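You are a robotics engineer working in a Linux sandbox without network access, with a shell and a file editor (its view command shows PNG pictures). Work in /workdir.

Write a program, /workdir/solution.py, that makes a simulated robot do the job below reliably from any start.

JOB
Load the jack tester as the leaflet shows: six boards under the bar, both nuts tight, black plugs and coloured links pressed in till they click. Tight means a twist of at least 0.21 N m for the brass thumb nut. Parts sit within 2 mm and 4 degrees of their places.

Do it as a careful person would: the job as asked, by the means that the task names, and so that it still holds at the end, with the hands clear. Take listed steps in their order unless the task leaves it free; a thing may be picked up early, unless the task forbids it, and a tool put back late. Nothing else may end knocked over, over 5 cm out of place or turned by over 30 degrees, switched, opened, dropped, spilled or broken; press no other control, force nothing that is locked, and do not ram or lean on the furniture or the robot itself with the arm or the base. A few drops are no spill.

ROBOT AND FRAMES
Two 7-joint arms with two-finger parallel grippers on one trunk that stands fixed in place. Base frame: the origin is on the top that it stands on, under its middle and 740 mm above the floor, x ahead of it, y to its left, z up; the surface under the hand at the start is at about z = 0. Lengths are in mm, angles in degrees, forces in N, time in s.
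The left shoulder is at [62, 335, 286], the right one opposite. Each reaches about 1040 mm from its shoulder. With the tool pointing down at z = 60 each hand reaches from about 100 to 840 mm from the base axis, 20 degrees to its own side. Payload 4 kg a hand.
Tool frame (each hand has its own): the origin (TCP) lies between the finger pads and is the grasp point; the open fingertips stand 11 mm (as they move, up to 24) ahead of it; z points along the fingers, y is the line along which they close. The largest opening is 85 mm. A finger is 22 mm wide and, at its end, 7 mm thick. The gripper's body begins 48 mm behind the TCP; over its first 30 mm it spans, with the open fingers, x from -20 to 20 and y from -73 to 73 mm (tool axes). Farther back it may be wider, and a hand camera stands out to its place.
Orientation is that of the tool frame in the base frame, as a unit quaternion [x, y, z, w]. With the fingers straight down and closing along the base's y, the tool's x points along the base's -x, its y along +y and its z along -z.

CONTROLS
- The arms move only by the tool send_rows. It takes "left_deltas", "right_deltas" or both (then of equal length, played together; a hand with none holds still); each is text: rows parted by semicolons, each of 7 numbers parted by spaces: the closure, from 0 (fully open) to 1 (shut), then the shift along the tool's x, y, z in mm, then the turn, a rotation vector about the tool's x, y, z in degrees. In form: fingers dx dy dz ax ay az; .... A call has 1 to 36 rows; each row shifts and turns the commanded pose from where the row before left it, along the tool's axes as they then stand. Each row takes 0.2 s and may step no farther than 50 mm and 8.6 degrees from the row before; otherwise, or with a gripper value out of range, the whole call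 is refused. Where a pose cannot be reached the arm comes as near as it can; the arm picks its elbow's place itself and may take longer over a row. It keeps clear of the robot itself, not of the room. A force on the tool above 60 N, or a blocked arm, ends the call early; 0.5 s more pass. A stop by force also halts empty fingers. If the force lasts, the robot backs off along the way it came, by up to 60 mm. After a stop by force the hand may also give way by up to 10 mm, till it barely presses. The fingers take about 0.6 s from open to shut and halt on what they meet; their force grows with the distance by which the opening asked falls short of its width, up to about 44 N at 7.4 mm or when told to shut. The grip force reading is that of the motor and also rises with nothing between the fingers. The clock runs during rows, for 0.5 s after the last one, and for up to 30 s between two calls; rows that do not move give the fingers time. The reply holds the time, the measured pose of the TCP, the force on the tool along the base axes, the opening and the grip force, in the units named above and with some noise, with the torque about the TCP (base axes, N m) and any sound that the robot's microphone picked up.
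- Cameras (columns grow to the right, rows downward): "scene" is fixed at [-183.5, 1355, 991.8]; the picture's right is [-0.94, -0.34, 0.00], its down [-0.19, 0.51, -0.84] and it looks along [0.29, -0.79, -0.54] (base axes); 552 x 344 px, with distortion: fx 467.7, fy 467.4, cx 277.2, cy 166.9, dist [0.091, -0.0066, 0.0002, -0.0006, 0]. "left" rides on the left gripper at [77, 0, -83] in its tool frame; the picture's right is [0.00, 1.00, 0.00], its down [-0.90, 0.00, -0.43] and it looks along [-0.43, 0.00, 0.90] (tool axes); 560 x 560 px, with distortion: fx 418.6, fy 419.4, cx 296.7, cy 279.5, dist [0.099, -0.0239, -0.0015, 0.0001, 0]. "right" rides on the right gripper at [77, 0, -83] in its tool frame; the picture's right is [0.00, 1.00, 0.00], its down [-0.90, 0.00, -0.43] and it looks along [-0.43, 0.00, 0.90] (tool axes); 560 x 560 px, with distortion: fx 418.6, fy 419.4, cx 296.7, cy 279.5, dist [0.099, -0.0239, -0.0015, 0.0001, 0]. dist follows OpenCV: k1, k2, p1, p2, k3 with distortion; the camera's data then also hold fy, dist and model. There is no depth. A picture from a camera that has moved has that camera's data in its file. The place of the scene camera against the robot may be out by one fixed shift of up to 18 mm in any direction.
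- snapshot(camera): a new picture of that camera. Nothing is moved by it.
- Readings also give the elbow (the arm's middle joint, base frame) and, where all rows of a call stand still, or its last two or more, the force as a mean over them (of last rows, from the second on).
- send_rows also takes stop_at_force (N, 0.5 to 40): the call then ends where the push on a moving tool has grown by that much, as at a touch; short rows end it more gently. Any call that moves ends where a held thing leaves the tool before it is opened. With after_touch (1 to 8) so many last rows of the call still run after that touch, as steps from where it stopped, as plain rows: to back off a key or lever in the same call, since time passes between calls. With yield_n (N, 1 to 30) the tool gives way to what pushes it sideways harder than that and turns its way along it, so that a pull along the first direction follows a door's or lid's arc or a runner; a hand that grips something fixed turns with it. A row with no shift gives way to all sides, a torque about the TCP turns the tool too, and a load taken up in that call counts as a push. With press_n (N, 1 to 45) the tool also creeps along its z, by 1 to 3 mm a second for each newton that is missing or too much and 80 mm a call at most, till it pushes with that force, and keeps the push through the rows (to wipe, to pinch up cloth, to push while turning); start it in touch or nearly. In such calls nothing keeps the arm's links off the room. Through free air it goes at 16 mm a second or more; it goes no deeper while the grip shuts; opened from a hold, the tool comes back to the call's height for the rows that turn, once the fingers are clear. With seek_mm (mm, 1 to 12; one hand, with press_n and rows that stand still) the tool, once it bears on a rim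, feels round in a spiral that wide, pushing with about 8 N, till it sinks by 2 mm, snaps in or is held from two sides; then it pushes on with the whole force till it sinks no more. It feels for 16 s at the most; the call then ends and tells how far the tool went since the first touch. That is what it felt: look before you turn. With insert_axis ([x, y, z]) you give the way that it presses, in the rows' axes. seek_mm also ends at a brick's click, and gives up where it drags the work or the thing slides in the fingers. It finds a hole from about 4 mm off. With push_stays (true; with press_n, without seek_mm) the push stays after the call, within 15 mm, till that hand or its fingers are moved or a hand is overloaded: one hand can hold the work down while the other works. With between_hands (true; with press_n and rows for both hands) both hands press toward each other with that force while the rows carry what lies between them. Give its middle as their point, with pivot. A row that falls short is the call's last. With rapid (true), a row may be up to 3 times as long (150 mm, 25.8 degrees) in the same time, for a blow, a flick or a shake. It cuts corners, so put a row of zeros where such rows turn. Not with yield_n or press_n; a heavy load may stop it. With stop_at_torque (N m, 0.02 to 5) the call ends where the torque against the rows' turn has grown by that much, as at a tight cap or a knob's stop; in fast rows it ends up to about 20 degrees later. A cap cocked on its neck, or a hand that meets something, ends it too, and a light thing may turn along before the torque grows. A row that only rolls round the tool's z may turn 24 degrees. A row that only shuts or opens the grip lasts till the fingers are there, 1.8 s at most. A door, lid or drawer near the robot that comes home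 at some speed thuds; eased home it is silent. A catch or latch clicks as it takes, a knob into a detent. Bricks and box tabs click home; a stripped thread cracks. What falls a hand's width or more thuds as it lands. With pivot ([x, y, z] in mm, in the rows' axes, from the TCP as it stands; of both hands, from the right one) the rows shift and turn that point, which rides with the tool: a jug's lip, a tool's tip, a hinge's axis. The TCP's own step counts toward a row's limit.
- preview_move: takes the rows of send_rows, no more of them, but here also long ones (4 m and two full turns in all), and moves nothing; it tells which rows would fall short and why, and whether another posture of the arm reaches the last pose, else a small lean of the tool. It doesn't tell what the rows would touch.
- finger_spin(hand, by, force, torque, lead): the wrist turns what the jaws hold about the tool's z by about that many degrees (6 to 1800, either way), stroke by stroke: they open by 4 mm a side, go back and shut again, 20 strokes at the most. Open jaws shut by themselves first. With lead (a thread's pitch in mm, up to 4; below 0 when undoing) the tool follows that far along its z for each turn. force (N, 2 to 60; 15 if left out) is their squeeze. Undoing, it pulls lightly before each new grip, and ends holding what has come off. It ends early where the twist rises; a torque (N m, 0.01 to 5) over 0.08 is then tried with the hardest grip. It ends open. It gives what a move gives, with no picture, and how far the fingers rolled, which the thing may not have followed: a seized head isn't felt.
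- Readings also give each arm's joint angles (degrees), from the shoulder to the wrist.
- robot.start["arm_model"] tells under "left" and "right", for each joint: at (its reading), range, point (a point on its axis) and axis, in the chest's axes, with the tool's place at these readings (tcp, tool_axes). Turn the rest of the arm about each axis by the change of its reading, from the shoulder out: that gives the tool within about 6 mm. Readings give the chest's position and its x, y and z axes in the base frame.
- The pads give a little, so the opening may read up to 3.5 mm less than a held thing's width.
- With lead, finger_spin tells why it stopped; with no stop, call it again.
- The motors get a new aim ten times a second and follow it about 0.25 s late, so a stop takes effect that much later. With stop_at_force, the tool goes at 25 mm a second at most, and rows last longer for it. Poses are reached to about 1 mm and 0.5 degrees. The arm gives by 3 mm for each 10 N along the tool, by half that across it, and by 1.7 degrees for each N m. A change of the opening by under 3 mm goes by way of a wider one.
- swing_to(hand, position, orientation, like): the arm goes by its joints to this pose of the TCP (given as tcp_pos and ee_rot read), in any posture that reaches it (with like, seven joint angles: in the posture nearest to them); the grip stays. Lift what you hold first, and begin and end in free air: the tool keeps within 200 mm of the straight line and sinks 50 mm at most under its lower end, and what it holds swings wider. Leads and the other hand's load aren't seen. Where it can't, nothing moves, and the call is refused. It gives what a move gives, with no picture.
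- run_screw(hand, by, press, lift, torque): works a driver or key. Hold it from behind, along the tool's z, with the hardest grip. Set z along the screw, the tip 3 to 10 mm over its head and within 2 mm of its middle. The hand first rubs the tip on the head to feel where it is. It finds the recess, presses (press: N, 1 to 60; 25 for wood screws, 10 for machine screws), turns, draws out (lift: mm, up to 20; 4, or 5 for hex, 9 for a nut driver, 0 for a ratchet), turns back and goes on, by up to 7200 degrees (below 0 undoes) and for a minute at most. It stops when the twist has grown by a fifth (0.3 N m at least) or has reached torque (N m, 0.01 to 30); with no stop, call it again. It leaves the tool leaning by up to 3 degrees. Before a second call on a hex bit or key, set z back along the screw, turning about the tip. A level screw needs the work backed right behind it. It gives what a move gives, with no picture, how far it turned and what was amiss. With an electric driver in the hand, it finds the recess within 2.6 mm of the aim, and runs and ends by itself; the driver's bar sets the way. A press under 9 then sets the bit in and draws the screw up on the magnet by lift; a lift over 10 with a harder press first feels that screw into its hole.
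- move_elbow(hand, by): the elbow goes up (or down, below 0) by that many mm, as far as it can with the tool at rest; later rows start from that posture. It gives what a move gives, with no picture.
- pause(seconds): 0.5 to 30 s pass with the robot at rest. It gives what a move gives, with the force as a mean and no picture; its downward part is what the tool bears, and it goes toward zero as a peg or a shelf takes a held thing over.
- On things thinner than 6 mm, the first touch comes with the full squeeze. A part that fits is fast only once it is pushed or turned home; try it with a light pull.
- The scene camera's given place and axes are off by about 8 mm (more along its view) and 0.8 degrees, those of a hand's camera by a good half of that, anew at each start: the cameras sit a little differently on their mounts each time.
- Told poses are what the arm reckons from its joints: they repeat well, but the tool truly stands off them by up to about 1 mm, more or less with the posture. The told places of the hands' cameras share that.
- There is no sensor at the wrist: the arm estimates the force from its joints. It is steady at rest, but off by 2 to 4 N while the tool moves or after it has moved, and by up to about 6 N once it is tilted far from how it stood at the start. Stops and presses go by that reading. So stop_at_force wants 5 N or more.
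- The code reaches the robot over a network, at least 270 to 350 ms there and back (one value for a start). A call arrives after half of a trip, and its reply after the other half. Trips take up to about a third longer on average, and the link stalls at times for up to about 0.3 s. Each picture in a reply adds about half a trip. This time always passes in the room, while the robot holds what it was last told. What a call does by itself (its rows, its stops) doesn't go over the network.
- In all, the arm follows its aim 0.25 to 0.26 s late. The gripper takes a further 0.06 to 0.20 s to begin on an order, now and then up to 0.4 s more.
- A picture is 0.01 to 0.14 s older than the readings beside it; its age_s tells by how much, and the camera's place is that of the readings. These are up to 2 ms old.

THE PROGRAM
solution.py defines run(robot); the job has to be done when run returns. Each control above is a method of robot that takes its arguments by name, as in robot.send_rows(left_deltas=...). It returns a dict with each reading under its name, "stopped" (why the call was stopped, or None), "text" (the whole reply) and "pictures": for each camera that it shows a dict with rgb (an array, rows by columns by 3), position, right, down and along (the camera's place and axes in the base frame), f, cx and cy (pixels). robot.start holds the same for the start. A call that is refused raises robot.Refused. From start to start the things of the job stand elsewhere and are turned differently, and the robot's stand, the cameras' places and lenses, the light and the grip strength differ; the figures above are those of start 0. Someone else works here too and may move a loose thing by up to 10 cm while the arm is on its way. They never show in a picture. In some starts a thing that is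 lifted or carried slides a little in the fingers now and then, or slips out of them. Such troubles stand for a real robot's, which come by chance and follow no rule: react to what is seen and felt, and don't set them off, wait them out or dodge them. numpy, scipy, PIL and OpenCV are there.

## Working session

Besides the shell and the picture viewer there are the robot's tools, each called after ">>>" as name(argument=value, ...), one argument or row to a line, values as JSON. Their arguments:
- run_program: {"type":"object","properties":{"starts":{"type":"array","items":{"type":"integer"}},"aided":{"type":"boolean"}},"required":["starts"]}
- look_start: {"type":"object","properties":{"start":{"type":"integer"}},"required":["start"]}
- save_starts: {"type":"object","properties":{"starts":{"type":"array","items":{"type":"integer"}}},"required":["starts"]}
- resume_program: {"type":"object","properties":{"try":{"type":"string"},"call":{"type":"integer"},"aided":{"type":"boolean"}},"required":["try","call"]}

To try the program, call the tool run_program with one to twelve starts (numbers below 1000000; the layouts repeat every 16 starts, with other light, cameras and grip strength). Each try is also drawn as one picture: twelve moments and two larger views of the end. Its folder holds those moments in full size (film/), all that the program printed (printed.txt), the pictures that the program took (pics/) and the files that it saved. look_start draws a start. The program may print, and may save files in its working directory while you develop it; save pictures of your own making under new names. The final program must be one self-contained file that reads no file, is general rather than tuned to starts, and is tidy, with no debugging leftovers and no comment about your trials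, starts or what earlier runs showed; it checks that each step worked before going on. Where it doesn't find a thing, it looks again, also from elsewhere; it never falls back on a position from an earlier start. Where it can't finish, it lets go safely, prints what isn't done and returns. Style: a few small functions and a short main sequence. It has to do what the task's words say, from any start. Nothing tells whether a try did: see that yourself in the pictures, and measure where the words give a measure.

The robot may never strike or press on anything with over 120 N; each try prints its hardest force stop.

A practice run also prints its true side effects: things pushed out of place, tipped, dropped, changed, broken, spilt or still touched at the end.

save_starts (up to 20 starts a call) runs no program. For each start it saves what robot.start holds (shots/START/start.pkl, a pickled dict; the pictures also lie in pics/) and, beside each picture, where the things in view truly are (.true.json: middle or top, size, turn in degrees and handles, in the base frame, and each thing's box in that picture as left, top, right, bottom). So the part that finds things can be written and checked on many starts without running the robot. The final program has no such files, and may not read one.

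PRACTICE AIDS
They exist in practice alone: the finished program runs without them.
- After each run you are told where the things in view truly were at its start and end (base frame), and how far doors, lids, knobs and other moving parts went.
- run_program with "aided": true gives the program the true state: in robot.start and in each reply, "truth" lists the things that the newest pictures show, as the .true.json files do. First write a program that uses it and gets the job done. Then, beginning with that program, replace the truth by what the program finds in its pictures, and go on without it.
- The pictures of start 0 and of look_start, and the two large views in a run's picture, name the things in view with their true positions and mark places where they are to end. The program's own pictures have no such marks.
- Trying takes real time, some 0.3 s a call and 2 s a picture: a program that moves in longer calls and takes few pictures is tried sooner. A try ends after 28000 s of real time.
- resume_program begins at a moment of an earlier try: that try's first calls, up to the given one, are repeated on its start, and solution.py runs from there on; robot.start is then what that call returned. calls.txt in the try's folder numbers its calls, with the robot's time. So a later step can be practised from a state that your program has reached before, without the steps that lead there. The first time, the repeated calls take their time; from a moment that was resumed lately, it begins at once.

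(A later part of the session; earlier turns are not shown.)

```bash
cd /workdir/dev; cat src/50_parts.py
```

```text
# ---------------------------------------------------------------- the loose parts

@dataclass(eq=False)
class Kind:
    """What is known beforehand about one sort of part. Directions and points are in the part's own frame."""
    name: str
    count: int
    shape: list
    colour: str  # its main colour, with the middle and the radius of that patch
    middle: tuple
    radius: float
    rests: list  # the directions that are up when it lies on a flat surface
    leans: np.ndarray  # other directions that may be up
    lays: list  # how it may be laid down: the direction that is up, how far off that it may be let go, and a cost
    round: bool = False
    pins: float = 0.0  # how deep it stands in the tray when upright

    @cached_property
    def solids(self):
        return [solid for solid in self.shape if (solid.high - solid.low).min() > 1]

    @cached_property
    def points(self):
        """Points all over its surface."""
        points = []
        for solid in self.solids:
            middle = solid.points.mean(0)
            cage = np.vstack([lattice(*zip(solid.low, solid.high), 7), (*middle[:2], solid.low[2])])
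            points += [cage + (middle - cage) * np.array([first_hits(p, middle[None], [solid])[0] for p in cage])]
        return np.vstack(points)

    @cached_property
    def sketches(self):
        """Its outline from each of the SIGHTS, cut down to the same number of points, and a weight for its length."""
        outlines = [outline(self.shape, 400 * sight, 2.0) for sight in SIGHTS]
        lengths = np.array([len(points) for points, _, _ in outlines])
        return [np.array([arrays[n][np.linspace(0, len(arrays[n]) - 1, 44).astype(int)] for arrays in outlines], kind)
                for n, kind in enumerate((np.float32, np.float32, int))] + [(lengths / lengths.max()) ** 0.2]

    @cached_property
    def attitudes(self):
        """The ways in which it may lie, each with its patch over the origin and its lowest point on z = 0."""
        poses = upright(np.vstack([self.rests, self.leans])) @ frame(-np.array(self.middle))
        poses[:, 2, 3] -= carry(poses, self.points)[..., 2].min(1)
        return combined(ROLLS, poses)


def leaning(angles, ways=1):
    return combined(turned(Z, np.arange(ways) * 360 / ways), turned(Y, np.array(angles)))[:, :3, 2]


SIGHTS = directions(160)
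TOPPLED = [(0, 0.56, -0.83), (0, -0.88, -0.46), (0.86, 0, -0.5), (-0.86, 0, -0.5)]  # a board on its jack and one edge
BOARD = Kind("board", 6, board_shape(), "white", (0, -5, 1.6), 16, [Z], np.vstack([leaning([20], 6), TOPPLED]), [(Z, 35, 0)])
BAR = Kind("bar", 1, bar_shape(), "hole", (0, 0, 4), 6, [Z], np.array([(0, y, 1) for y in (-1.2, -0.4, 0.4, 1.2)]),
           [(Z, 0, 0), (-Z, 0, 0)] + [(np.array(up), 0, 3) for up in product([0], (0.8, -0.8), (0.6, -0.6))])
NUT = Kind("nut", 2, nut_shape(), "brass", (0, 0, 0), 13, [Z, X, -Z], leaning([15, 30, 45, 60, 75, 120, 150]),
           [(Z, 30, 0), (X, 5, 6)], True)
PLUG = Kind("plug", 6, plug_shape(), "black", (0, 0, 9), 8, [Z, X], leaning([15, 30, 45, 60, 75, 105, 125]),
            [(X, 30, 0)], True, 13.5)
LINKS = [Kind(f"{colour} link", 1, link_shape(colour), colour, (0, 0, 7.4), 12, [Z, Y, -Z, X],
              np.array([up for up in directions(50) if up[1] > 0]),
              [(Y, 30, 0), (-Y, 30, 0), (X, 15, 0), (-X, 15, 0), (Z, 0, 0)], False, 15) for colour in SOCKET_YS]
KINDS = [BAR, BOARD, *LINKS, NUT, PLUG]


@dataclass(eq=False)
class Part:
    kind: Kind
    pose: np.ndarray
    score: float = 0.0  # the share of its outline that the pictures bear out
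    evidence: float = 0.0  # the same in mm, less what they contradict
    views: list = field(default_factory=list)  # the pictures that show it where it is now
    seated: bool = False

    @property
    def middle(self):
        return carry(self.pose, np.array([self.kind.middle]))[0]

    def solids(self):
        return placed(self.kind.solids, self.pose)

    def overlaps(self, other):
        core = carry(self.pose, 0.7 * self.kind.points + 0.3 * np.array(self.kind.middle))
        return clearance(carry(inv(other.pose), core), other.kind.solids, enough=0) < -1


@dataclass(eq=False)
class Seat:
    """Where a part belongs: its equally good poses there, and how high above them it is lined up."""
    kind: Kind
    poses: np.ndarray
    height: float
    lean: float  # how far from upright the hand may be as it puts the part in
    part: Part = None

    def misfit(self, pose):
        """How far a pose is off the seat: sideways, in height and in angle."""
        shift = pose[:3, 3] - self.poses[0, :3, 3]
        axes = [2] if self.kind.round else [0, 2]
        angles = np.max([angle_between(self.poses[:, :3, n], pose[:3, n]) for n in axes], 0)
        return np.array([norm(shift[:2]), abs(shift[2]), angles.min()])


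def leaflet_steps(tester):
    """The seats, step by step in the leaflet's order."""
    def at(x, y, z, yaw, *turns):
        return combined(tester @ frame((x, y, z), yaw * Z), *turns)

    return [[Seat(BOARD, at(JACK_X - 8, y, DECK, -90), 9, 32) for y in JACK_YS],
            [Seat(BAR, at(JACK_X, 0, DECK + 14, 90, HALF_TURN, turned(X, np.array([0, 180]))), 23, 32)],
            [Seat(NUT, at(JACK_X, y, DECK + 25.5, 0, ROLLS), 14, 6) for y in STUD_YS],
            [Seat(PLUG, at(JACK_X, y, DECK + 26.5, 0, ROLLS), 17, MOST_LEAN) for y in JACK_YS],
            [Seat(link, at(SOCKET_X, SOCKET_YS[link.colour], DECK + 6.5, 90, HALF_TURN), 19, MOST_LEAN) for link in LINKS]]


def judged(kind, pose, views, cover):
    """A part in this pose, with what the pictures say to it."""
    borne, length, visible = np.array([agreement(kind.shape, pose, view, cover) for view in views]).T
    return Part(kind, pose, borne.sum() / max(length.sum(), 1) * ramp(visible.sum(), 0.1, 0.7),
                borne.sum() - 0.45 * length.sum(), [view for view, share in zip(views, visible) if share > 0.3])


def rough_scores(kind, poses, view, margin):
    """How well a part in each of many poses would explain the picture."""
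    sights = (unit(np.einsum("nij,ni->nj", poses[:, :3, :3], view.eye - poses[:, :3, 3])) @ SIGHTS.T).argmax(1)
    points, normals, colours, weights = kind.sketches
    inner, outer = (view.sample(view.project((points + step * normals)[sights], poses)) for step in (-margin, margin))
    colours = colours[sights]
    contrast = np.einsum("npc,npc->np", inner - outer, CHANNELS[colours]) / (inner[..., 1] + outer[..., 1] + 30)
    return np.mean(view.likeness(inner, colours) * (0.15 + ramp(contrast, 0.02, 0.2)), 1) * weights[sights]


def climb(kind, poses, views, freedom):
    """Poses improved by small random steps, the best first, and their scores. Freedom scales shifts and turns."""
    random, swing = np.random.default_rng(0), min(1, 25 / np.ptp(kind.points[:, 0]))
    for shift, turn, margin in ((1.2, 7, 1.8), (0.6, 4, 1.2)):
        steps = random.normal(size=(30 * len(poses), 6)) * freedom
        poses = moved(np.repeat(poses, 30, 0), shift * steps[:, :3], turn * swing * steps[:, 3:])
        scores = np.mean([rough_scores(kind, poses, view, margin) for view in views], 0).reshape(-1, 30)
        poses, scores = poses[scores.argmax(1) + 30 * np.arange(len(scores))], scores.max(1)
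    return poses[np.argsort(-scores)], -np.sort(-scores)


def search(kind, poses, views):
    """The few best poses near first guesses that were made for the first view, the likeliest of them first."""
    def likeliest(poses, count):
        return poses[np.argsort(-sum(rough_scores(kind, poses, view, 2.5) for view in views))[:count]]

    free, origins = poses[:120], poses[:120, :3, 3]
    if len(views) > 1:
        free = np.concatenate([moved(free, views[0].slid(origins, origins[:, 2] + up) - origins) for up in range(-8, 29, 4)])
    free, scores = climb(kind, likeliest(free, 20), views, np.ones(6))
    best = []
    for pose in free[scores > max(0.33, 0.85 * scores[0])]:
        if all(norm(pose[:3, 3] - other[:3, 3]) > 5 or angle_between(pose[:3, 2], other[:3, 2]) > 15 for other in best):
            best.append(pose)
    flats = [climb(kind, likeliest(poses[poses[:, 2, :3] @ up > 0.999][:100], 6), views, np.array([1.5, 1.5, 0, 0, 0, 1]))
             for up in kind.rests if best]
    return best[:2] + [flat[0] for flat, flat_scores in flats if flat_scores[0] > max(0.33, 0.6 * scores[0])]


def plan_view(view, middle, extent, step):
    """A level square grid of points round a middle, and their colours in the picture."""
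    ticks = np.arange(-extent, extent, step)
    grid = np.stack(np.meshgrid(middle[0] + ticks, middle[1] + ticks, middle[2]), -1)[:, :, 0]
    return grid, view.sample(view.project(grid.astype(np.float32)))


def patches(kind, view, middle, extent):
    """Points level with the middle that lie in line with blobs of a kind's main colour, the clearest first."""
    grid, samples = plan_view(view, middle, extent + 3 * kind.radius, kind.radius / 4)
    colour = COLOURS.index(kind.colour)
    contrast = cv2.morphologyEx(samples @ CHANNELS[colour], cv2.MORPH_TOPHAT, np.ones((13, 13))) / (samples[..., 1] + 15)
    like = view.likeness(samples, colour) * (0.3 + 0.7 * ramp(contrast, 0.08, 0.3))
    blobs = cv2.GaussianBlur(like, (0, 0), 2.2) - cv2.GaussianBlur(like, (0, 0), 5.5)
    peaks = (blobs > 0.15) & (blobs == cv2.dilate(blobs, np.ones((9, 9))))
    points = grid[peaks][np.argsort(-blobs[peaks])]
    return points[np.abs(points - middle).max(1) < extent]


def long_edges(view, middle, extent):
    """The ends of the long straight edges in a picture, as points level with the middle."""
    grid, samples = plan_view(view, middle, extent, 1.5)
    lines = cv2.createLineSegmentDetector().detect(np.uint8(samples[..., 0].clip(0, 255)))[0]
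    ends = grid[0, 0] + 1.5 * np.reshape([] if lines is None else lines, (-1, 2, 2)) @ np.eye(2, 3)
    return ends[np.abs(norm(ends[:, 1] - ends[:, 0], axis=1) - 240) < 110]


def guesses(kind, view, foot, sunk):
    """Poses of a part whose patch is in line with a point of the surface that it lies on."""
    poses = combined(frame(foot + lattice((-1, 1), (-1, 1), (0, 0), 1) * kind.radius * 0.28), kind.attitudes)
    poses[poses[:, 2, 2] > 0.999, 2, 3] -= sunk
    heights = carry(poses, np.array([kind.middle]))[:, 0, 2]
    return moved(poses, (view.slid(foot, heights) - foot) * (1, 1, 0))


def bar_guesses(holes, edges):
    """Poses of the bar that put two of its holes on two of these points, or one of its corners on an edge's end."""
    def along(a, b):
        return frame(a, np.degrees(np.arctan2(*(b - a)[1::-1])) * Z)

    poses = []
    for a, b in combinations(holes, 2):
        pitches = round(norm(b - a) / 40)
        if 1 <= pitches <= 3 and abs(norm(b - a) / pitches - 40) < 4:
            poses += [along((a + b) / 2, b) @ frame((20 * pitches - x, 0, -8)) for x in JACK_YS[:-pitches]]
    for a, b in edges:
        poses += list(combined([along(a, b), along(b, a)], frame(lattice((156, 156), (-15, 15), (-8, -8), 3))))
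    return combined(poses, BAR.attitudes[:len(BAR.leans) + 1])


class Scene:
    """What is known of the bench, and how it is found in pictures."""

    def __init__(self, robot_body):
        self.robot_body = self.standing = robot_body
        self.fixtures = []
        self.leaflets = [easel(420, (-1500, 1500)), box((690, 900), (-1500, 1500), (0, 1500))]
        self.tester = None
        self.parts, self.steps = [], []

    def set_tester(self, tester):
        self.tester, self.fixtures, self.steps = tester, placed(fixture_shapes(), tester), leaflet_steps(tester)
        self.standing = self.robot_body + placed(neighbour_shapes(), tester)
        self.leaflets = [easel(160, (-1000, 350)).at(tester)]

    def loose(self, kind=None):
        return [part for part in self.parts if not part.seated and kind in (part.kind, None)]

    def seats_under(self, part, within):
        """The empty seats that a part is lined up with: sideways, in height and in angle."""
        return [seat for seats in self.steps for seat in seats
                if seat.kind is part.kind and not seat.part and (seat.misfit(part.pose) < within).all()]

    def supports(self, without=None):
        seated = [solid for part in self.parts if part.seated and part is not without for solid in part.solids()]
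        return [BENCH] + self.fixtures + seated

    def cover(self, without=None):
        return self.supports(without) + self.standing + self.leaflets

    def obstacles(self, without=None):
        loose = [solid for part in self.parts if not part.seated and part is not without for solid in part.solids()]
        return self.cover(without) + loose

    def is_over(self, fixture, point):
        return fixture.distance(carry(inv(self.tester), point[None])[0] * (1, 1, 0) + Z) < 0

    def way_out(self, part):
        """The way to the nearest hole for a plug that stands jammed in the tray beside the holes, else zero."""
        ways = TRAY_HOLES - carry(inv(self.tester) @ part.pose, np.array([(0, 0, -20)]))
        x, y, z = ways[norm(ways, axis=1).argmin()]
        jammed = part.kind is PLUG and part.pose[2, 2] > 0.97 and abs(x) > 2.5 and abs(y) < 4 and abs(z) < 5
        return jammed * np.sign(x) * self.tester[:3, 0]

    def fit_leaflets(self, views):
        sheet = box((0, 297), (-210, 210), (-0.5, 0), "paper").at(turned(Y, -62))
        points, normals = rim(sheet, np.array([-300, 0, 500]), 30)
        self.leaflets = []
        for y, spare in ((0, easel(170, (-300, 320))), (-650, easel(205, (-950, -385)))):
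            poses = self.tester @ frame(lattice((150, 270), (y - 160, y + 160), (0, 0), 7))
            scores = sum((view.likeness(view.sample(view.project(points - side * 7 * normals, poses)), COLOURS.index("paper"))
                          * side).sum(1) for view in views for side in (1, -1))
            pose = fit([sheet], poses[scores.argmax()], views, self.standing, (30, 30, 0.01, 0.01, 0.01, 5), reach=8)
            self.leaflets.append(easel(0, (-212, 212)).at(pose) if scores.max() > 5 else spare.at(self.tester))

    def feet(self, view, points):
        """Where the lines of sight through these points meet a surface on which a part could lie."""
        if not len(points):
            return points
        feet = view.eye + (points - view.eye) * np.minimum(first_hits(view.eye, points, self.supports()).min(1), 9)[:, None]
        x, y, _ = carry(inv(self.tester), feet).T
        return feet[view.shows(feet, self.standing + self.leaflets) & (x > -345) & (x < 425) & (y > -690) & (y < 615)]

    def flattened(self, part, within=12, depth=3):
        """The pose in which a part would lie flat on the surface under it, if that is about how it lies."""
        ups = np.vstack([part.kind.rests, np.negative(part.kind.rests)]) @ part.pose[:3, :3].T
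        if part.kind.round and abs(part.pose[2, 2]) < 0.5:
            ups = (Z - part.pose[2, 2] * part.pose[:3, 2])[None]
        up = ups[ups[:, 2].argmax()]
        pose = frame(part.middle) @ upright(up) @ frame(-part.middle) @ part.pose
        drops = np.arange(-3, depth, 0.1)
        poses = moved(pose, np.outer(-drops, Z))
        points = part.kind.points
        if pose[2, 2] > 0.99 and self.is_over(TRAY, part.middle):
            points = points[points[:, 2] > points[:, 2].min() + part.kind.pins - 0.1]
        touching = clearance(carry(poses, points), self.supports(), enough=1) < 0.05
        return poses[touching.argmax()] if angle_between(up, Z) < within and touching.argmax() else None

    def refined(self, kind, poses, views, reach=2.0):
        """The part that explains the pictures best, starting from these poses."""
        cover, slack = self.cover(), (20, 20, 10 if len(views) > 1 else 1, 15, 15, 30)
        parts = [judged(kind, fit(kind.shape, pose, views, cover, slack, reach=reach), views, cover) for pose in poses]
        best = max(parts, key=lambda part: part.evidence, default=None)
        if not best or best.score < 0.45:
            return None
        pose = self.flattened(best)
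        if pose is None:
            return best
        flat = judged(kind, fit(kind.shape, pose, views, cover, (9, 9, 0.01, 0.01, 0.01, 30), reach=1.5), views, cover)
        if flat.score > best.score - 0.04:
            return flat
        sunk = carry(pose - best.pose, kind.points)[:, 2]
        return replace(best, pose=pose) if sunk.mean() > 0.5 and np.abs(sunk).max() < 3.5 else best

    def explains(self, view, point):
        """Whether a part that is well borne out lies in line with this point."""
        sure = [part for part in self.parts if part.seated or (part.score > 0.7 and len(part.views) > 1)]
        near = point + lattice((-4, 4), (-4, 4), (0, 0), 8)
        return bool(sure) and hidden(view.eye, 2 * near - view.eye, [solid for part in sure for solid in part.solids()]).any()

    def admit(self, part):
        """Add a part to those known, unless a better one is in its place. Of too many of a kind the least sure goes."""
        if part and part.score > 0.52 and clearance(part.middle[None], self.leaflets) > 0:
            others = self.loose() if self.seats_under(part, (6, 20, 20)) else self.parts
            rivals = [other for other in others if other.overlaps(part) or part.overlaps(other)]
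            if all(not other.seated and other.evidence < part.evidence for other in rivals):
                self.parts = [other for other in self.parts if other not in rivals] + [part]
            if sum(other.kind is part.kind for other in self.parts) > part.kind.count:
                self.parts.remove(min(self.loose(part.kind), key=lambda other: other.evidence))

    def loose_kinds(self):
        return [kind for kind in KINDS if sum(part.seated and part.kind is kind for part in self.parts) < kind.count]

    def find_parts(self, views, middle=None, extent=380, kinds=None):
        """Look for parts not yet known in pictures taken at about the same time."""
        for kind, view in product(kinds or self.loose_kinds(), views):
            centre = view.on_level((280, 250), 12)[0] if middle is None else view.slid(middle, 12)
            if kind is BAR:
                for level in (12, DECK + 22):
                    self.find_bar(view, views, view.slid(centre, level), extent)
                continue
            for foot in self.feet(view, patches(kind, view, centre, extent)):
                if not self.explains(view, foot):
                    poses = guesses(kind, view, foot, kind.pins * self.is_over(TRAY, foot))
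                    self.admit(self.examine(kind, poses, view, views))

    def find_bar(self, view, views, centre, extent):
        holes, edges = patches(BAR, view, centre, extent + 100), long_edges(view, centre, extent + 150)
        screens = self.standing + self.leaflets + self.fixtures[:1]
        poses = bar_guesses(holes[view.shows(holes, screens)][:50], edges[view.shows(edges.mean(1), screens)])
        self.admit(len(poses) and self.examine(BAR, poses, view, views))

    def examine(self, kind, poses, view, views):
        """The part that these guesses from one picture lead to, if any."""
        cover = self.cover()
        scores = rough_scores(kind, poses, view, 2.5)
        if scores.max() < 0.4:
            return None
        poses = poses[np.argsort(-scores)]
        body = carry(poses[0], kind.points[::5]) + 3 * Z
        worth = {other: other.shows(body, cover).mean() for other in views if other is not view}
        others = sorted((other for other in worth if worth[other] > 0.4), key=lambda other: -worth[other] * other.merit(body[0]))
        views = [view] + others[:2]
        return self.refined(kind, search(kind, poses, views), views)

    def review(self, views, middle, extent, kinds=None):
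        """Bring the list of parts round a place up to date."""
        for part in self.loose():
            if part in self.parts and clearance(middle[None], part.solids(), enough=extent) < extent:
                now = judged(part.kind, part.pose, views, self.obstacles(part))
                if len(now.views) > 1:
                    self.parts.remove(part)
                    self.admit(self.refined(part.kind, [part.pose], views, 3))
        self.find_parts(views, middle, extent, kinds)
```

```bash
cd /workdir/dev; cat src/65_look.py; cat src/45_fit.py
```

```text
# ---------------------------------------------------------------- finding things

def tester_in(view):
    """The tester's frame, roughly, if the picture shows its whole nest."""
    nest, (red, _, blue) = nest_shape(), np.moveaxis(np.log(view.rgb + np.float32(6)), -1, 0)
    for level in (0.5, 0.3, 0.15):
        for contour in cv2.findContours(np.uint8(red - blue > level), cv2.RETR_LIST, cv2.CHAIN_APPROX_SIMPLE)[0]:
            if cv2.contourArea(contour) < 2000:
                continue
            middle, size, yaw = cv2.minAreaRect(view.on_level(contour, DECK + 2)[:, :2].astype(np.float32))
            if abs(max(size) - 253) < 20 and abs(min(size) - 62) < 10:
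                poses = combined(frame((*middle, 0), (yaw + 90 * (size[0] > size[1])) * Z), HALF_TURN,
                                 frame(lattice((26, 26), (-16, 16), (0, 0), 8)))
                poses = [fit(nest, pose, [view], [], (20, 20, 0.01, 0.01, 0.01, 5), reach=5) for pose in poses]
                best = max(poses, key=lambda pose: agreement(nest, pose, view, [])[0])
                borne, length, _ = agreement(nest[-6:], fit(nest, best, [view], [], (9, 9, 20, 1, 1, 2)), view, [])
                if borne > 0.25 * length:
                    return best
    return None


def find_tester(cell):
    here = np.mean([arm.tool[1, 3] for arm in cell.arms])
    for slant, y in product((20, 40), (here, 0, 250, 500, -250, -500)):
        with suppress(Setback):
            tester = tester_in(cell.look(np.array([300, y, DECK]), 480, slant))
            if tester is not None:
                return tester
    raise Setback("the tester is not in sight")


def learn_camera(cell, arm, guess):
    """Calibrate one camera. Returns where it finds the tester, and its pictures."""
    target = carry(guess, np.array([(-10, 0, 45)]))[0]
    for slant in (30, 40, 20):
        views = []
        for _ in range(3):
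            views.append(cell.look(target, 240, slant, [arm], views))
        for shift in (0 * Y, -9 * Y, 9 * Y, -7 * X, 7 * X):
            arm.mount = CAMERA
            tester = calibrate(arm, views, moved(guess, shift))
            borne, length, _ = np.sum([agreement(nest_shape(), tester, view, []) for view in views], 0)
            if borne > 0.7 * length:
                return tester, views
    raise Setback(f"the {arm.side} camera could not be calibrated")


def learn_station(cell):
    """Find the tester, calibrate both cameras on it and map what stands round it. Returns the pictures."""
    cell.set_tester(find_tester(cell))
    views, found = [], []
    for arm in cell.arms:
        tester, own = learn_camera(cell, arm, found[0] if found else cell.tester)
        views += own
        found.append(tester)
    shift, turn = offset(np.eye(4), moved(found[0], *np.divide(offset(*found), 2)))
    cell.set_tester(frame(shift * (1, 1, 0), turn * Z))
    for arm, tester in zip(cell.arms, found):
        arm.correction = cell.tester @ inv(tester)
    cell.fit_leaflets(views)
    return views


def survey(cell, views):
    """Picture the whole work area and list the parts on it."""
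    for x, y in ((130, -360), (-180, -360), (-180, -120), (110, -120), (110, 130), (-180, 130), (-160, 380), (110, 380)):
        with suppress(Setback):
            views.append(cell.look(carry(cell.tester, np.array([(x, y, 45)]))[0], 380, 20))
    cell.fit_leaflets(views)
    cell.find_parts(views[::-1])


def look_round(cell, place, distance, extent, slant=30, kinds=None):
    """Look at a place from two sides and update what is known of the parts round it. Returns the pictures."""
    views = []
    for _ in range(2):
        views.append(cell.look(place, distance, slant, apart=views))
    cell.review(views, place, extent, kinds)
    return views


def hunting_grounds(cell, kind):
    """Places all over the bench, those near a kind's holder first, with a slant for each of three rounds."""
    holder = {BOARD: (0, 260, 0), BAR: (140, 0, 0)}.get(kind, (0, -260, 0))
    places = np.array(list(product((-270, -130, 0, 130, 250), range(-540, 541, 180), [45.0])))
    return product((30, 50, 10), carry(cell.tester, places[np.argsort(norm(places - holder, axis=1))]))


def hunt(cell, kind, grounds):
    """Search on from close by till a loose part of this kind is known, and a little longer if it was often tried in vain."""
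    looks = 0
    while not cell.loose(kind) or (looks < 4 and min(map(cell.tries, cell.loose(kind))) >= 3):
        slant, place = next(grounds, (None, None))
        looks += 1
        if slant:
            with suppress(Setback):
                look_round(cell, place, 260, 140, slant, [kind])
        elif not cell.loose(kind):
            raise Setback(f"no loose {kind.name} is in sight")


def inspect(cell, part):
    """The part as a close look finds it now; if it is not where it was, it is sought round there."""
    place, (distance, extent) = part.middle, (260, 190) if part.kind is BAR else (170, 90)
    place[2] = 10 + 100 * (1 - first_hits(place * (1, 1, 0) + 100 * Z, place[None] * (1, 1, 0), cell.supports(part)).min())
    part.score, part.evidence = 0, -np.inf
    try:
        views = look_round(cell, place, distance, extent)
    finally:
        cell.parts = [other for other in cell.parts if other is not part]
    for seat in cell.seats_under(part, (20, 80, 180)):
        cell.admit(cell.refined(part.kind, moved(seat.poses[0], np.outer((0, 5, 10), Z)), views, 3))
    near = [other for other in cell.loose(part.kind) if norm(other.middle - place) < 55 and set(views) & set(other.views)]
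    if not near:
        look_round(cell, place, 300, 170, 20)
        raise Setback(f"no {part.kind.name} is where one was expected")
    return min(near, key=lambda other: norm(other.middle - place))


def watch_load(cell, arm):
    """Pictures of a held part: by its own hand's camera and, if there is room, by the other hand's from the side."""
    part, views = arm.load.part, [cell.snap(arm)]
    points = carry(part.pose, part.kind.points[::1 + len(part.kind.points) // 150])
    distance, hand = 300 if part.kind is BAR else 220, arm.silhouette()

    def drawback(sights):
        unseen = np.array([hidden(part.middle - distance * sight, points, hand).mean() for sight in sights])
        return 8 * unseen + 5 * np.maximum(0, 0.6 - np.abs(sights @ arm.tool[:3, 1]))

    with suppress(NoWay):
        views.append(cell.look(part.middle, distance, 55, [cell.other(arm)], views, drawback))
    return [cell.anchored(view) for view in views]


def measure_load(cell, arm, views):
    """Find how the part now sits between the fingers: it may have slid or swung, or not have squared up."""
    grip, kind, cover = arm.load, arm.load.part.kind, cell.cover()
    play = 0.5 + norm(offset(np.eye(4), grip.askew)[1])
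    pinch = frame((tip_reach(grip.hold.width) - 6) * Z)
    slips = list(pinch @ turned(Y, np.array([0, -7, 7, -15, 15, -28, 28])) @ inv(pinch)) + list(frame([4 * X, -4 * X, 4 * Z]))
    found = [judged(kind, fit(kind.shape, arm.tool @ slip @ grip.in_hand, views, cover,
                              (0.6, 0.3, 0.6, play, 2, play + 4 * (kind is BOARD)), arm.tool[:3, :3], 2.5), views, cover)
             for slip in slips + [inv(grip.askew)] * bool(play > 1)]
    best = max(found, key=lambda part: part.score + 0.08 * (part is found[0]))
    if best.score > 0.3:
        grip.in_hand = inv(arm.tool) @ best.pose
    return best
# ---------------------------------------------------------------- fitting shapes to pictures

def rim(solid, eye, spacing):
    """Points on the outline of one solid as the eye sees it, and the outward normals there."""
    rays = solid.points - eye
    ahead = unit(rays.mean(0))
    across = np.linalg.svd(ahead[None])[2][1:]
    loop = cv2.convexHull((rays @ across.T / (rays @ ahead)[:, None]).astype(np.float32), returnPoints=False)[:, 0]
    corners, sides = rays[loop], rays[np.roll(loop, -1)] - rays[loop]
    normals = np.cross(sides, unit(corners + sides / 2))
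    run = np.r_[0, np.cumsum(norm(normals, axis=1))]
    count = max(6, round(run[-1] / spacing))
    share, n = np.modf(np.interp((np.arange(count) + 0.5) * run[-1] / count, run, np.arange(len(run))))
    n = n.astype(int)
    return eye + corners[n] + share[:, None] * sides[n], unit(normals[n]) * -np.sign(normals[n] @ ahead)[:, None]


def outline(solids, eye, spacing, margin=0.6):
    """Points, outward normals and inner colours of the colour borders that the eye sees on a body."""
    rims = {n: rim(solid, eye, spacing) for n, solid in enumerate(solids) if solid.colour}
    points, normals = (np.vstack(arrays) for arrays in zip(*rims.values()))
    owners = np.repeat(list(rims), [len(points) for points, _ in rims.values()])
    hits = first_hits(eye, np.vstack([points + step * normals for step in (-margin, 0.05, margin)]), solids)
    inner, beside, outer = np.where(np.isfinite(hits.min(1)), hits.argmin(1), -1).reshape(3, -1)
    colours = np.array([COLOURS.index(solid.colour) if solid.colour else -1 for solid in solids] + [-1])
    keep = (inner == owners) & (colours[beside] != colours[owners]) & (colours[outer] != colours[owners])
    return points[keep], normals[keep], colours[owners[keep]]


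def spacing_for(solids):
    return 0.5 + norm(solids[0].high - solids[0].low) / 60


def seen_outline(view, solids, pose, cover):
    """The part of a body's outline that the picture shows, and its share of the whole."""
    points, normals, colours = outline(solids, carry(inv(pose), view.eye[None])[0], spacing_for(solids))
    keep = view.shows(carry(pose, np.vstack([points + normals, points - normals])), cover).reshape(2, -1).all(0)
    return points[keep], normals[keep], colours[keep], keep.sum() / max(len(keep), 1)


def find_edges(view, points, normals, colours, reach):
    """How far along each normal the picture shows that colour's border, and how clearly (0 to 1)."""
    pixels = view.project(points)
    across = view.project(points + normals) - pixels
    scale = norm(across, axis=1)
    steps = np.arange(-2 * reach - 3, 2 * reach + 4) / 2
    profile = view.sample(pixels[:, None] + steps[:, None] * unit(across)[:, None])
    signal = np.einsum("nsc,nc->ns", profile, CHANNELS[colours])
    drop, steps = signal[:, :-4] - signal[:, 4:], steps[3:-3]
    drop = np.where(colours[:, None] == COLOURS.index("pin"), np.abs(drop), drop)  # metal may look light or dark
    before, here, after = drop[:, :-2], drop[:, 1:-1], drop[:, 2:]
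    strength = here / (profile[:, 3:-3].mean(-1) + 15) * ((here >= before) & (here > after))
    pick = np.arange(len(points)), (np.sqrt(np.maximum(strength - 0.05, 0)) * np.exp(-0.7 * (steps / reach) ** 2)).argmax(1)
    fine = 0.25 * (after - before)[pick] / np.maximum((2 * here - before - after)[pick], 1e-6)
    return (steps[pick[1]] + fine.clip(-0.25, 0.25)), scale, ramp(strength[pick], 0.05, 0.2)


def levers(points, normals, origin):
    """How far points move along their normals for each mm of shift and each degree of turn about the origin."""
    return np.c_[normals, np.radians(np.cross(points - origin, normals))]


def edge_equations(view, border, pose, reach):
    """Weighted points, normals and misses of an outline against the picture."""
    points, normals = carry(pose, border[0]), border[1] @ pose[:3, :3].T
    miss, scale, clarity = find_edges(view, points, normals, border[2], reach)
    weight = np.sqrt(clarity / (1 + (miss / (0.25 * reach)) ** 2))
    return points, normals * (scale * weight)[:, None], miss * weight


def calibrate(arm, views, tester):
    """Fit the camera's mount to the nest and the open fingers; returns where this arm finds the tester."""
    nest, pads, start = nest_shape(), pad_shape(), tester
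    for reach in (30, 30, 20, 12, 8, 6, 5, 5, 3, 3, 2, 2):
        slack = np.array([30, 30, 0.01 if reach > 3 else 1, 0.03, 0.03, 5, 4, 4, 6, 0.4, 0.4, 0.4])
        rows = [np.diag(1 / slack)]
        misses = [np.concatenate(offset(tester, start) + offset(np.eye(4), inv(arm.mount) @ CAMERA)) / slack]
        for view, on_bench in product(views, (1, 0) if reach < 6 else (1,)):
            border = seen_outline(view, nest, tester, []) if on_bench else outline(pads, arm.mount[:3, 3], 1)
            points, normals, miss = edge_equations(view, border, tester if on_bench else view.tool, reach)
            local = carry(inv(view.camera), points), normals @ view.camera[:3, :3]
            trust = 0.25 if on_bench else 1
            rows.append(trust * np.c_[on_bench * levers(points, normals, tester[:3, 3]), -levers(*local, 0)])
            misses.append(trust * miss)
        step = np.linalg.lstsq(np.vstack(rows), np.concatenate(misses), rcond=None)[0]
        tester, arm.mount = moved(tester, step[:3], step[3:6]), arm.mount @ frame(step[6:9], step[9:])
    spots = carry(tester, lattice((15, 30), (-100, 100), (DECK, DECK), 5))
    deck = np.vstack([view.sample(view.project(spots))[view.shows(spots)] for view in views])
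    deck = deck[deck[:, 1] <= np.median(deck[:, 1])]
    arm.gains = (arm.gains * DECK_TINT / np.median(deck / deck[:, 1:2], 0)).astype(np.float32)
    return tester


def fit(solids, pose, views, cover, slack=(20, 20, 5, 15, 15, 30), axes=np.eye(3), reach=3.0):
    """Move a body onto its edges in the pictures. Slack is how far it may shift and turn about these axes."""
    start, stiffness = pose, np.kron(np.eye(2), axes.T) / np.array(slack)[:, None]
    scales = [view.scale(pose[:3, 3]) for view in views]
    for n, span in enumerate((reach, reach, reach / 2, 1, 0.7)):
        if n % 2 == 0:
            borders = [seen_outline(view, solids, pose, cover) for view in views]
        rows, misses = [stiffness], [stiffness @ np.concatenate(offset(pose, start))]
        for view, scale, border in zip(views, scales, borders):
            if len(border[0]):
                points, normals, miss = edge_equations(view, border, pose, max(2, round(span * scale)))
                rows.append(0.5 * min(scales) / scale * levers(points, normals, pose[:3, 3]))
                misses.append(0.5 * min(scales) / scale * miss)
        step = np.linalg.lstsq(np.vstack(rows), np.concatenate(misses), rcond=None)[0]
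        pose = moved(pose, step[:3], step[3:])
    return pose


def agreement(solids, pose, view, cover):
    """How many mm of a body's outline the picture bears out, how many are in sight, and what share of all that is."""
    points, normals, colours, visible = seen_outline(view, solids, pose, cover)
    if not len(points):
        return 0.0, 0.0, 0.0
    points, normals = carry(pose, points), normals @ pose[:3, :3].T
    miss, scale, clarity = find_edges(view, points, normals, colours, max(2, round(view.scale(pose[:3, 3]))))
    close = ramp(np.abs(miss) / np.maximum(1, 0.5 * scale), 2, 0.6)
    like = view.likeness(view.sample(view.project(points - 1.3 * normals)), colours)
    return np.sum(clarity * close * like) * spacing_for(solids), len(points) * spacing_for(solids), visible
```

```bash
cd /workdir/dev; cat src/20_models.py; cat hooks.py; ls ../runs/023_start139/states | awk -F_ '$1>350 && $1<490' | sort -n | tr '\n' ' '
```

```text
# ---------------------------------------------------------------- shapes of the parts and the station
# The tester's frame lies on the bench under its middle, with x toward the link sockets.

DECK, DECK_TINT = 36.0, (0.95, 1, 1.03)
JACK_X, JACK_YS, STUD_YS = -18.0, (100, 60, 20, -20, -60, -100), (142, -142)
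SOCKET_X, SOCKET_YS = 45.0, {"blue": -90, "yellow": 0, "red": 90}
STUD_TOP, THREAD_PITCH = 64.0, 1.25
CASE, TRAY = box((-75, 75), (-165, 165), (0, DECK)), box((-95, 105), (-321, -195), (0, 17))
TRAY_HOLES = np.array(list(product((-65, -23, 17, 36), (-298.5, -258.5, -218.5), [5])))


def board_shape():
    corners = [(-6, -22), (15, -22), (15, 22), (-15, 22), (-15, -13)]
    return [prism(corners, (0.1, 1.5)), prism(corners, (1.5, 1.6), "white"), prism(corners, (0, 0.1), "white"),
            post(0, 8, 9, (1.6, 10), "black"),
            box((-13.3, -8), (3, 13), (1.6, 6.5), "black"),
            box((8, 13.3), (5, 11), (1.6, 5.5), "black"),
            lathed(0, 8, [(5.5, 10), (5.5, 18), (4.5, 18.8)], "pin")]


def bar_shape():
    holes = [(x, 6.3) for x in JACK_YS] + [(x, 4.6) for x in STUD_YS]
    return [rounded_box((-156, 156), (-13, 13), 3, (-3.8, 3.8))] + [
        solid for side in (1, -1) for solid in
        [rounded_box((-156, 156), (-13, 13), 3, (3.8 * side, 4 * side), "steel")]
        + [post(x, 0, radius, (4 * side, 4.05 * side), "hole") for x, radius in holes]]


def nut_shape():
    return [post(0, 0, 13.8, (-2.5, 7.5), "brass"), post(0, 0, 8, (-7.5, -2.5), "brass")] + [
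        post(0, 0, 4.15, (7.5 * side, 7.55 * side), "hole") for side in (1, -1)]


def plug_shape():
    return [lathed(0, 0, [(6.4, -3), (6.4, 19.6), (4.8, 21.3)], "black"),
            post(0, 0, 6.5, (-8, -3), "pin"),
            lathed(0, 0, [(0.7, -21.5), (1.75, -19.5), (1.75, -8)], "brass")]


def link_shape(colour):
    core, chamfers = rounded_box((-16.5, 16.5), (-6.5, 6.5), 4, (-3.6, 18.6)), rounded_box((-15.6, 15.6), (-5.6, 5.6), 3.1, (-4.5, 19.5))
    return [Solid(np.vstack([core.points, chamfers.points]), colour)] + [
        lathed(x, 0, [(1, -19.5), (1.7, -18), (1.7, -4.5)], "pin") for x in (-9.5, 9.5)]


def nest_shape():
    """The orange frame with its pockets, and the sockets: what the tester is located by."""
    z = (DECK + 0.3, DECK + 2.3)
    ribs = [(-126.3, -115.4), (115.4, 126.3)] + [(y + 15.4, y + 24.6) for y in JACK_YS[1:]]
    solids = [box(x, (-126.3, 126.3), z, "orange") for x in ((-57.3, -48.4), (-3.6, 5.3))]
    solids += [box((-50, 0), y, z, "orange") for y in ribs]
    solids += [prism([(-50, y + 4.6), (-50, y + 17), (-37.6, y + 17)], z, "orange") for y in JACK_YS]
    return solids + [post(SOCKET_X, y + side, 7.5, (DECK + 1.6, DECK + 2), colour)
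                     for colour, y in SOCKET_YS.items() for side in (-9.5, 9.5)]


def fixture_shapes():
    """The tester and the holders that are screwed down round it."""
    solids = [CASE, TRAY, box((-95, 105), (195, 321), (0, 6)), box((118, 162), (-145, 145), (0, 5)),
              box((-85, 85), (-545, -365), (0, 12))]
    solids += [box((123, 157), (y - 5, y + 5), (5, 17)) for y in (-121, 121)]
    solids += [post(77, y, 3.5, (17, 26)) for y in (-234, -286)]
    for y in STUD_YS:
        solids += [post(JACK_X, y, 9, (DECK, DECK + 10)), post(JACK_X, y, 4, (DECK + 10, STUD_TOP))]
    return solids


def easel(x, y):
    """The room taken by a leaflet that leans back from a foot line at x."""
    return Solid([(x + back, side, z) for side in y for back, z in ((-4, 0), (131, 274), (200, 274), (200, 0))])


def neighbour_shapes():
    """The walls, and the other kits on both sides, all to be left alone."""
    solids = [post(x, y, 8, (12, top)) for x, top in ((55, 22), (0, 22), (-55, 38)) for y in (-392, -434, -476, -518)]
    return solids + [box((-4, 14), (-392, -366), (12, 24)), post(0, -518, 10, (12, 36)),
                     box((112, 178), (-664, -496), (0, 36)), box((-74, 26), (-782, -576), (0, 24)),
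                     box((-90, 180), (-1050, -690), (0, 60)),
                     box((-200, 440), (630, 1500), (0, 170)), easel(150, (630, 1500)),
                     box((435, 600), (-1500, 1500), (0, 1500)), box((-900, 600), (-1500, -1290), (0, 1500))]


BENCH = box((-900, 1500), (-2000, 2000), (-50, 0))
MAST = [post(0, 0, 48, (0, 62)), box((-110, 64), (-28, 34), (55, 92)), capsule((0, 0, 90), (-150, 0, 760), 28)]
BEHIND = [box((-900, -330), (-2000, 2000), (0, 1500)),
          Solid([(x, y, z) for y in (-25, 25) for x, z in ((10, 0), (-330, 0), (-330, 1500))])]
wrap(None,'fill',lambda cell,seat:f"=== {seat.kind.name} y={(seat.poses[0]-cell.tester)[1,3]:.0f}")
wrap(None,'survey',None,lambda res,b,cell,*a:' '.join(desc(cell,p) for p in cell.loose()))
wrap('Scene','find_parts')
wrap('Scene','review',lambda cell,*a:list(cell.parts),lambda res,b,cell,*a:' '.join(['-'+desc(cell,p) for p in b if not any(q.kind is p.kind and norm(q.middle-p.middle)<6 for q in cell.parts)]+['+'+desc(cell,p) for p in cell.parts if not any(q.kind is p.kind and norm(q.middle-p.middle)<6 for q in b)]))
wrap(None,'take',lambda cell,part,seat:desc(cell,part))
wrap(None,'take_hold',lambda cell,g:f"{g.arm.side} w{g.hold.width} gap{g.gap:.0f} cost{g.cost:.1f} tilt{angle_between(g.tool[:3,2],-Z):.0f} skew{vec(g.askew)[[3,5]]} at{g.tool[:3,3]}",keep=False)
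wrap(None,'lay_down',lambda cell,arm,seat:'')
wrap(None,'put_in')
wrap(None,'do_step')
wrap(None,'audit',lambda *a:'')
wrap(None,'measure_load',lambda cell,arm,views:arm.load.in_hand,lambda res,b,cell,arm,views:f"{arm.load.part.kind.name} lean{angle_between(arm.tool[:3,2],-Z):.0f} nv{len(views)} s{res.score:.2f} {off(b,inv(arm.tool)@res.pose)}")
wrap(None,'lower',None,lambda res,b,arm,goal:f"{off(goal,arm.load.part.pose)}",keep=False)
for _n in ('set_in','click_in'): wrap(None,_n,None,lambda res,b,arm,goal:f"{res} {off(goal,arm.load.part.pose)}",keep=False)
wrap('Seat','misfit',None,None,keep=False)
wrap(None,'is_seated',None,lambda res,*a:res)
wrap(None,'shove',lambda cell,part:desc(cell,part),lambda res,b,cell,part:f'{res} {desc(cell,part)}')
358_fill.pkl 358_is_seated.pkl 362_find_parts.pkl 362_review.pkl 362_take.pkl 373_put_in.pkl 378_measure_load.pkl 392_measure_load.pkl 406_measure_load.pkl 412_lay_down.pkl 418_fill.pkl 422_find_parts.pkl 422_review.pkl 422_take.pkl 433_put_in.pkl 437_measure_load.pkl 449_measure_load.pkl 463_measure_load.pkl 473_lay_down.pkl 479_fill.pkl 483_find_parts.pkl 483_review.pkl 483_shove.pkl 483_take.pkl 
```

```bash
cd /workdir/dev; cat ed.py; grep -n "def combined" -A8 src/10_geometry.py; grep -n "class NoWay" -B4 -A3 src/10_geometry.py; grep -n "def clearance" -A22 src/10_geometry.py; cat t_load.py two.sh
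```

```text
import glob
def sub(n,a,b,count=1):
    p=glob.glob(f'/workdir/dev/src/{n}*.py')[0]; s=open(p).read()
    assert a in s,(n,a); assert count!=1 or s.count(a)==1,(n,a,s.count(a))
    open(p,'w').write(s.replace(a,b))
def cut(n,a,b,new):
    """replace from a up to (not including) b; b=None: to the end"""
    p=glob.glob(f'/workdir/dev/src/{n}*.py')[0]; s=open(p).read()
    i=s.index(a); j=len(s) if b is None else s.index(b,i+1)
    open(p,'w').write(s[:i]+new+s[j:])
60:def combined(*stacks):
61-    """Every product of one frame from each stack."""
62-    result = np.eye(4)[None]
63-    for stack in stacks:
64-        result = (result[:, None] @ np.reshape(stack, (-1, 4, 4))).reshape(-1, 4, 4)
65-    return result
66-
67-
68-def carry(T, points):
23-class Setback(Exception):
24-    """A step did not work out."""
25-
26-
27:class NoWay(Setback):
28-    """An arm cannot get to where it should go."""
29-
30-
142:def clearance(points, solids, radii=0.0, enough=20.0):
143-    """For each set of points (or balls) the gap to the nearest solid, at most `enough`."""
144-    flat = points.reshape(-1, 3)
145-    radii = np.broadcast_to(radii, points.shape[:-1]).ravel()
146-    gaps = np.full(len(flat), float(enough))
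147-    if len(flat):
148-        reach = radii + enough
149-        low, high = (flat - reach[:, None]).T.copy(), (flat + reach[:, None]).T.copy()
150-        least, most = low.min(1), high.max(1)
151-        for solid in solids:
152-            if (solid.low > most).any() or (solid.high < least).any():
153-                continue
154-            near = np.flatnonzero((low[2] < solid.high[2]) & (low[1] < solid.high[1]) & (high[1] > solid.low[1]))
155-            near = near[(low[0, near] < solid.high[0]) & (high[0, near] > solid.low[0])]
156-            gaps[near] = np.minimum(gaps[near], solid.distance(flat[near]) - radii[near])
157-    return gaps.reshape(points.shape[:-1]).min(-1)
158-
159-
160-def first_hits(eye, points, solids):
161-    """Where each ray from the eye enters each solid: 1 is at its point, inf is a miss."""
162-    planes = np.vstack([solid.planes for solid in solids]).astype(np.float32)
163-    starts = np.cumsum([0] + [len(solid.planes) for solid in solids[:-1]])
164-    rate = planes[:, :3] @ (points - eye).T.astype(np.float32)
from data import *
ims=[];out={}
for i,(tag,(cell,arm,views)) in enumerate(states(sys.argv[2],'measure_load')):
    if i%2!=int(sys.argv[1]): continue
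    k=arm.load.part.kind
    if len(sys.argv)>3 and sys.argv[3] not in k.name: continue
    if not hasattr(arm.load,'askew'): arm.load.askew=np.eye(4)
    prior=Part(k,arm.tool@arm.load.in_hand); b=measure_load(cell,arm,views)
    t,d=match(b,truths(views[::-1]))
    if t is None: continue
    f=lambda p:f"{(centre(p)-t['centre']).round(1)} t{tilt(p):.0f}".replace('[ ','[')
    bad=norm((centre(b)-t['centre'])[:2])>1.2 or abs(centre(b)-t['centre'])[2]>1.6 or abs(tilt(b)-t['tilt'])>2.5
    if bad or os.environ.get('ALL'):
        print(tag,k.name[-5:],f'w{arm.load.hold.width} nv{len(views)} true t{t["tilt"]} prior',f(prior),'fit',f(b),f's{b.score:.2f}')
        for v in (views*2)[:2]: ims.append(draw(v,[(k.shape,b.pose,(0,255,0))],4 if k is not BAR else 2,(b.pose[:3,3],32 if k is not BAR else 150),tag,260))
    out.setdefault(k.name[-4:],[]).append(bad)
print({k:(sum(v),len(v)) for k,v in out.items()})
pickle.dump(ims,open(f'/tmp/ims{sys.argv[1]}.pkl','wb'))
#!/bin/bash
# two.sh script args: run halves in parallel, then montage /tmp/ims*.pkl -> view/a.jpg
s=$1; shift; rm -f /tmp/ims?.pkl; export OMP_NUM_THREADS=1 OPENBLAS_NUM_THREADS=1
python3 $s 0 "$@" > /tmp/o0 2>&1 & python3 $s 1 "$@" > /tmp/o1 2>&1; wait; cat /tmp/o0 /tmp/o1
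python3 -c "
from data import *
ims=[i for f in sorted(glob.glob('/tmp/ims?.pkl')) for i in pickle.load(open(f,'rb'))]
print(len(ims),'pictures')
if ims: show(ims[:${MAXI:-32}],${COLS:-8})"
```

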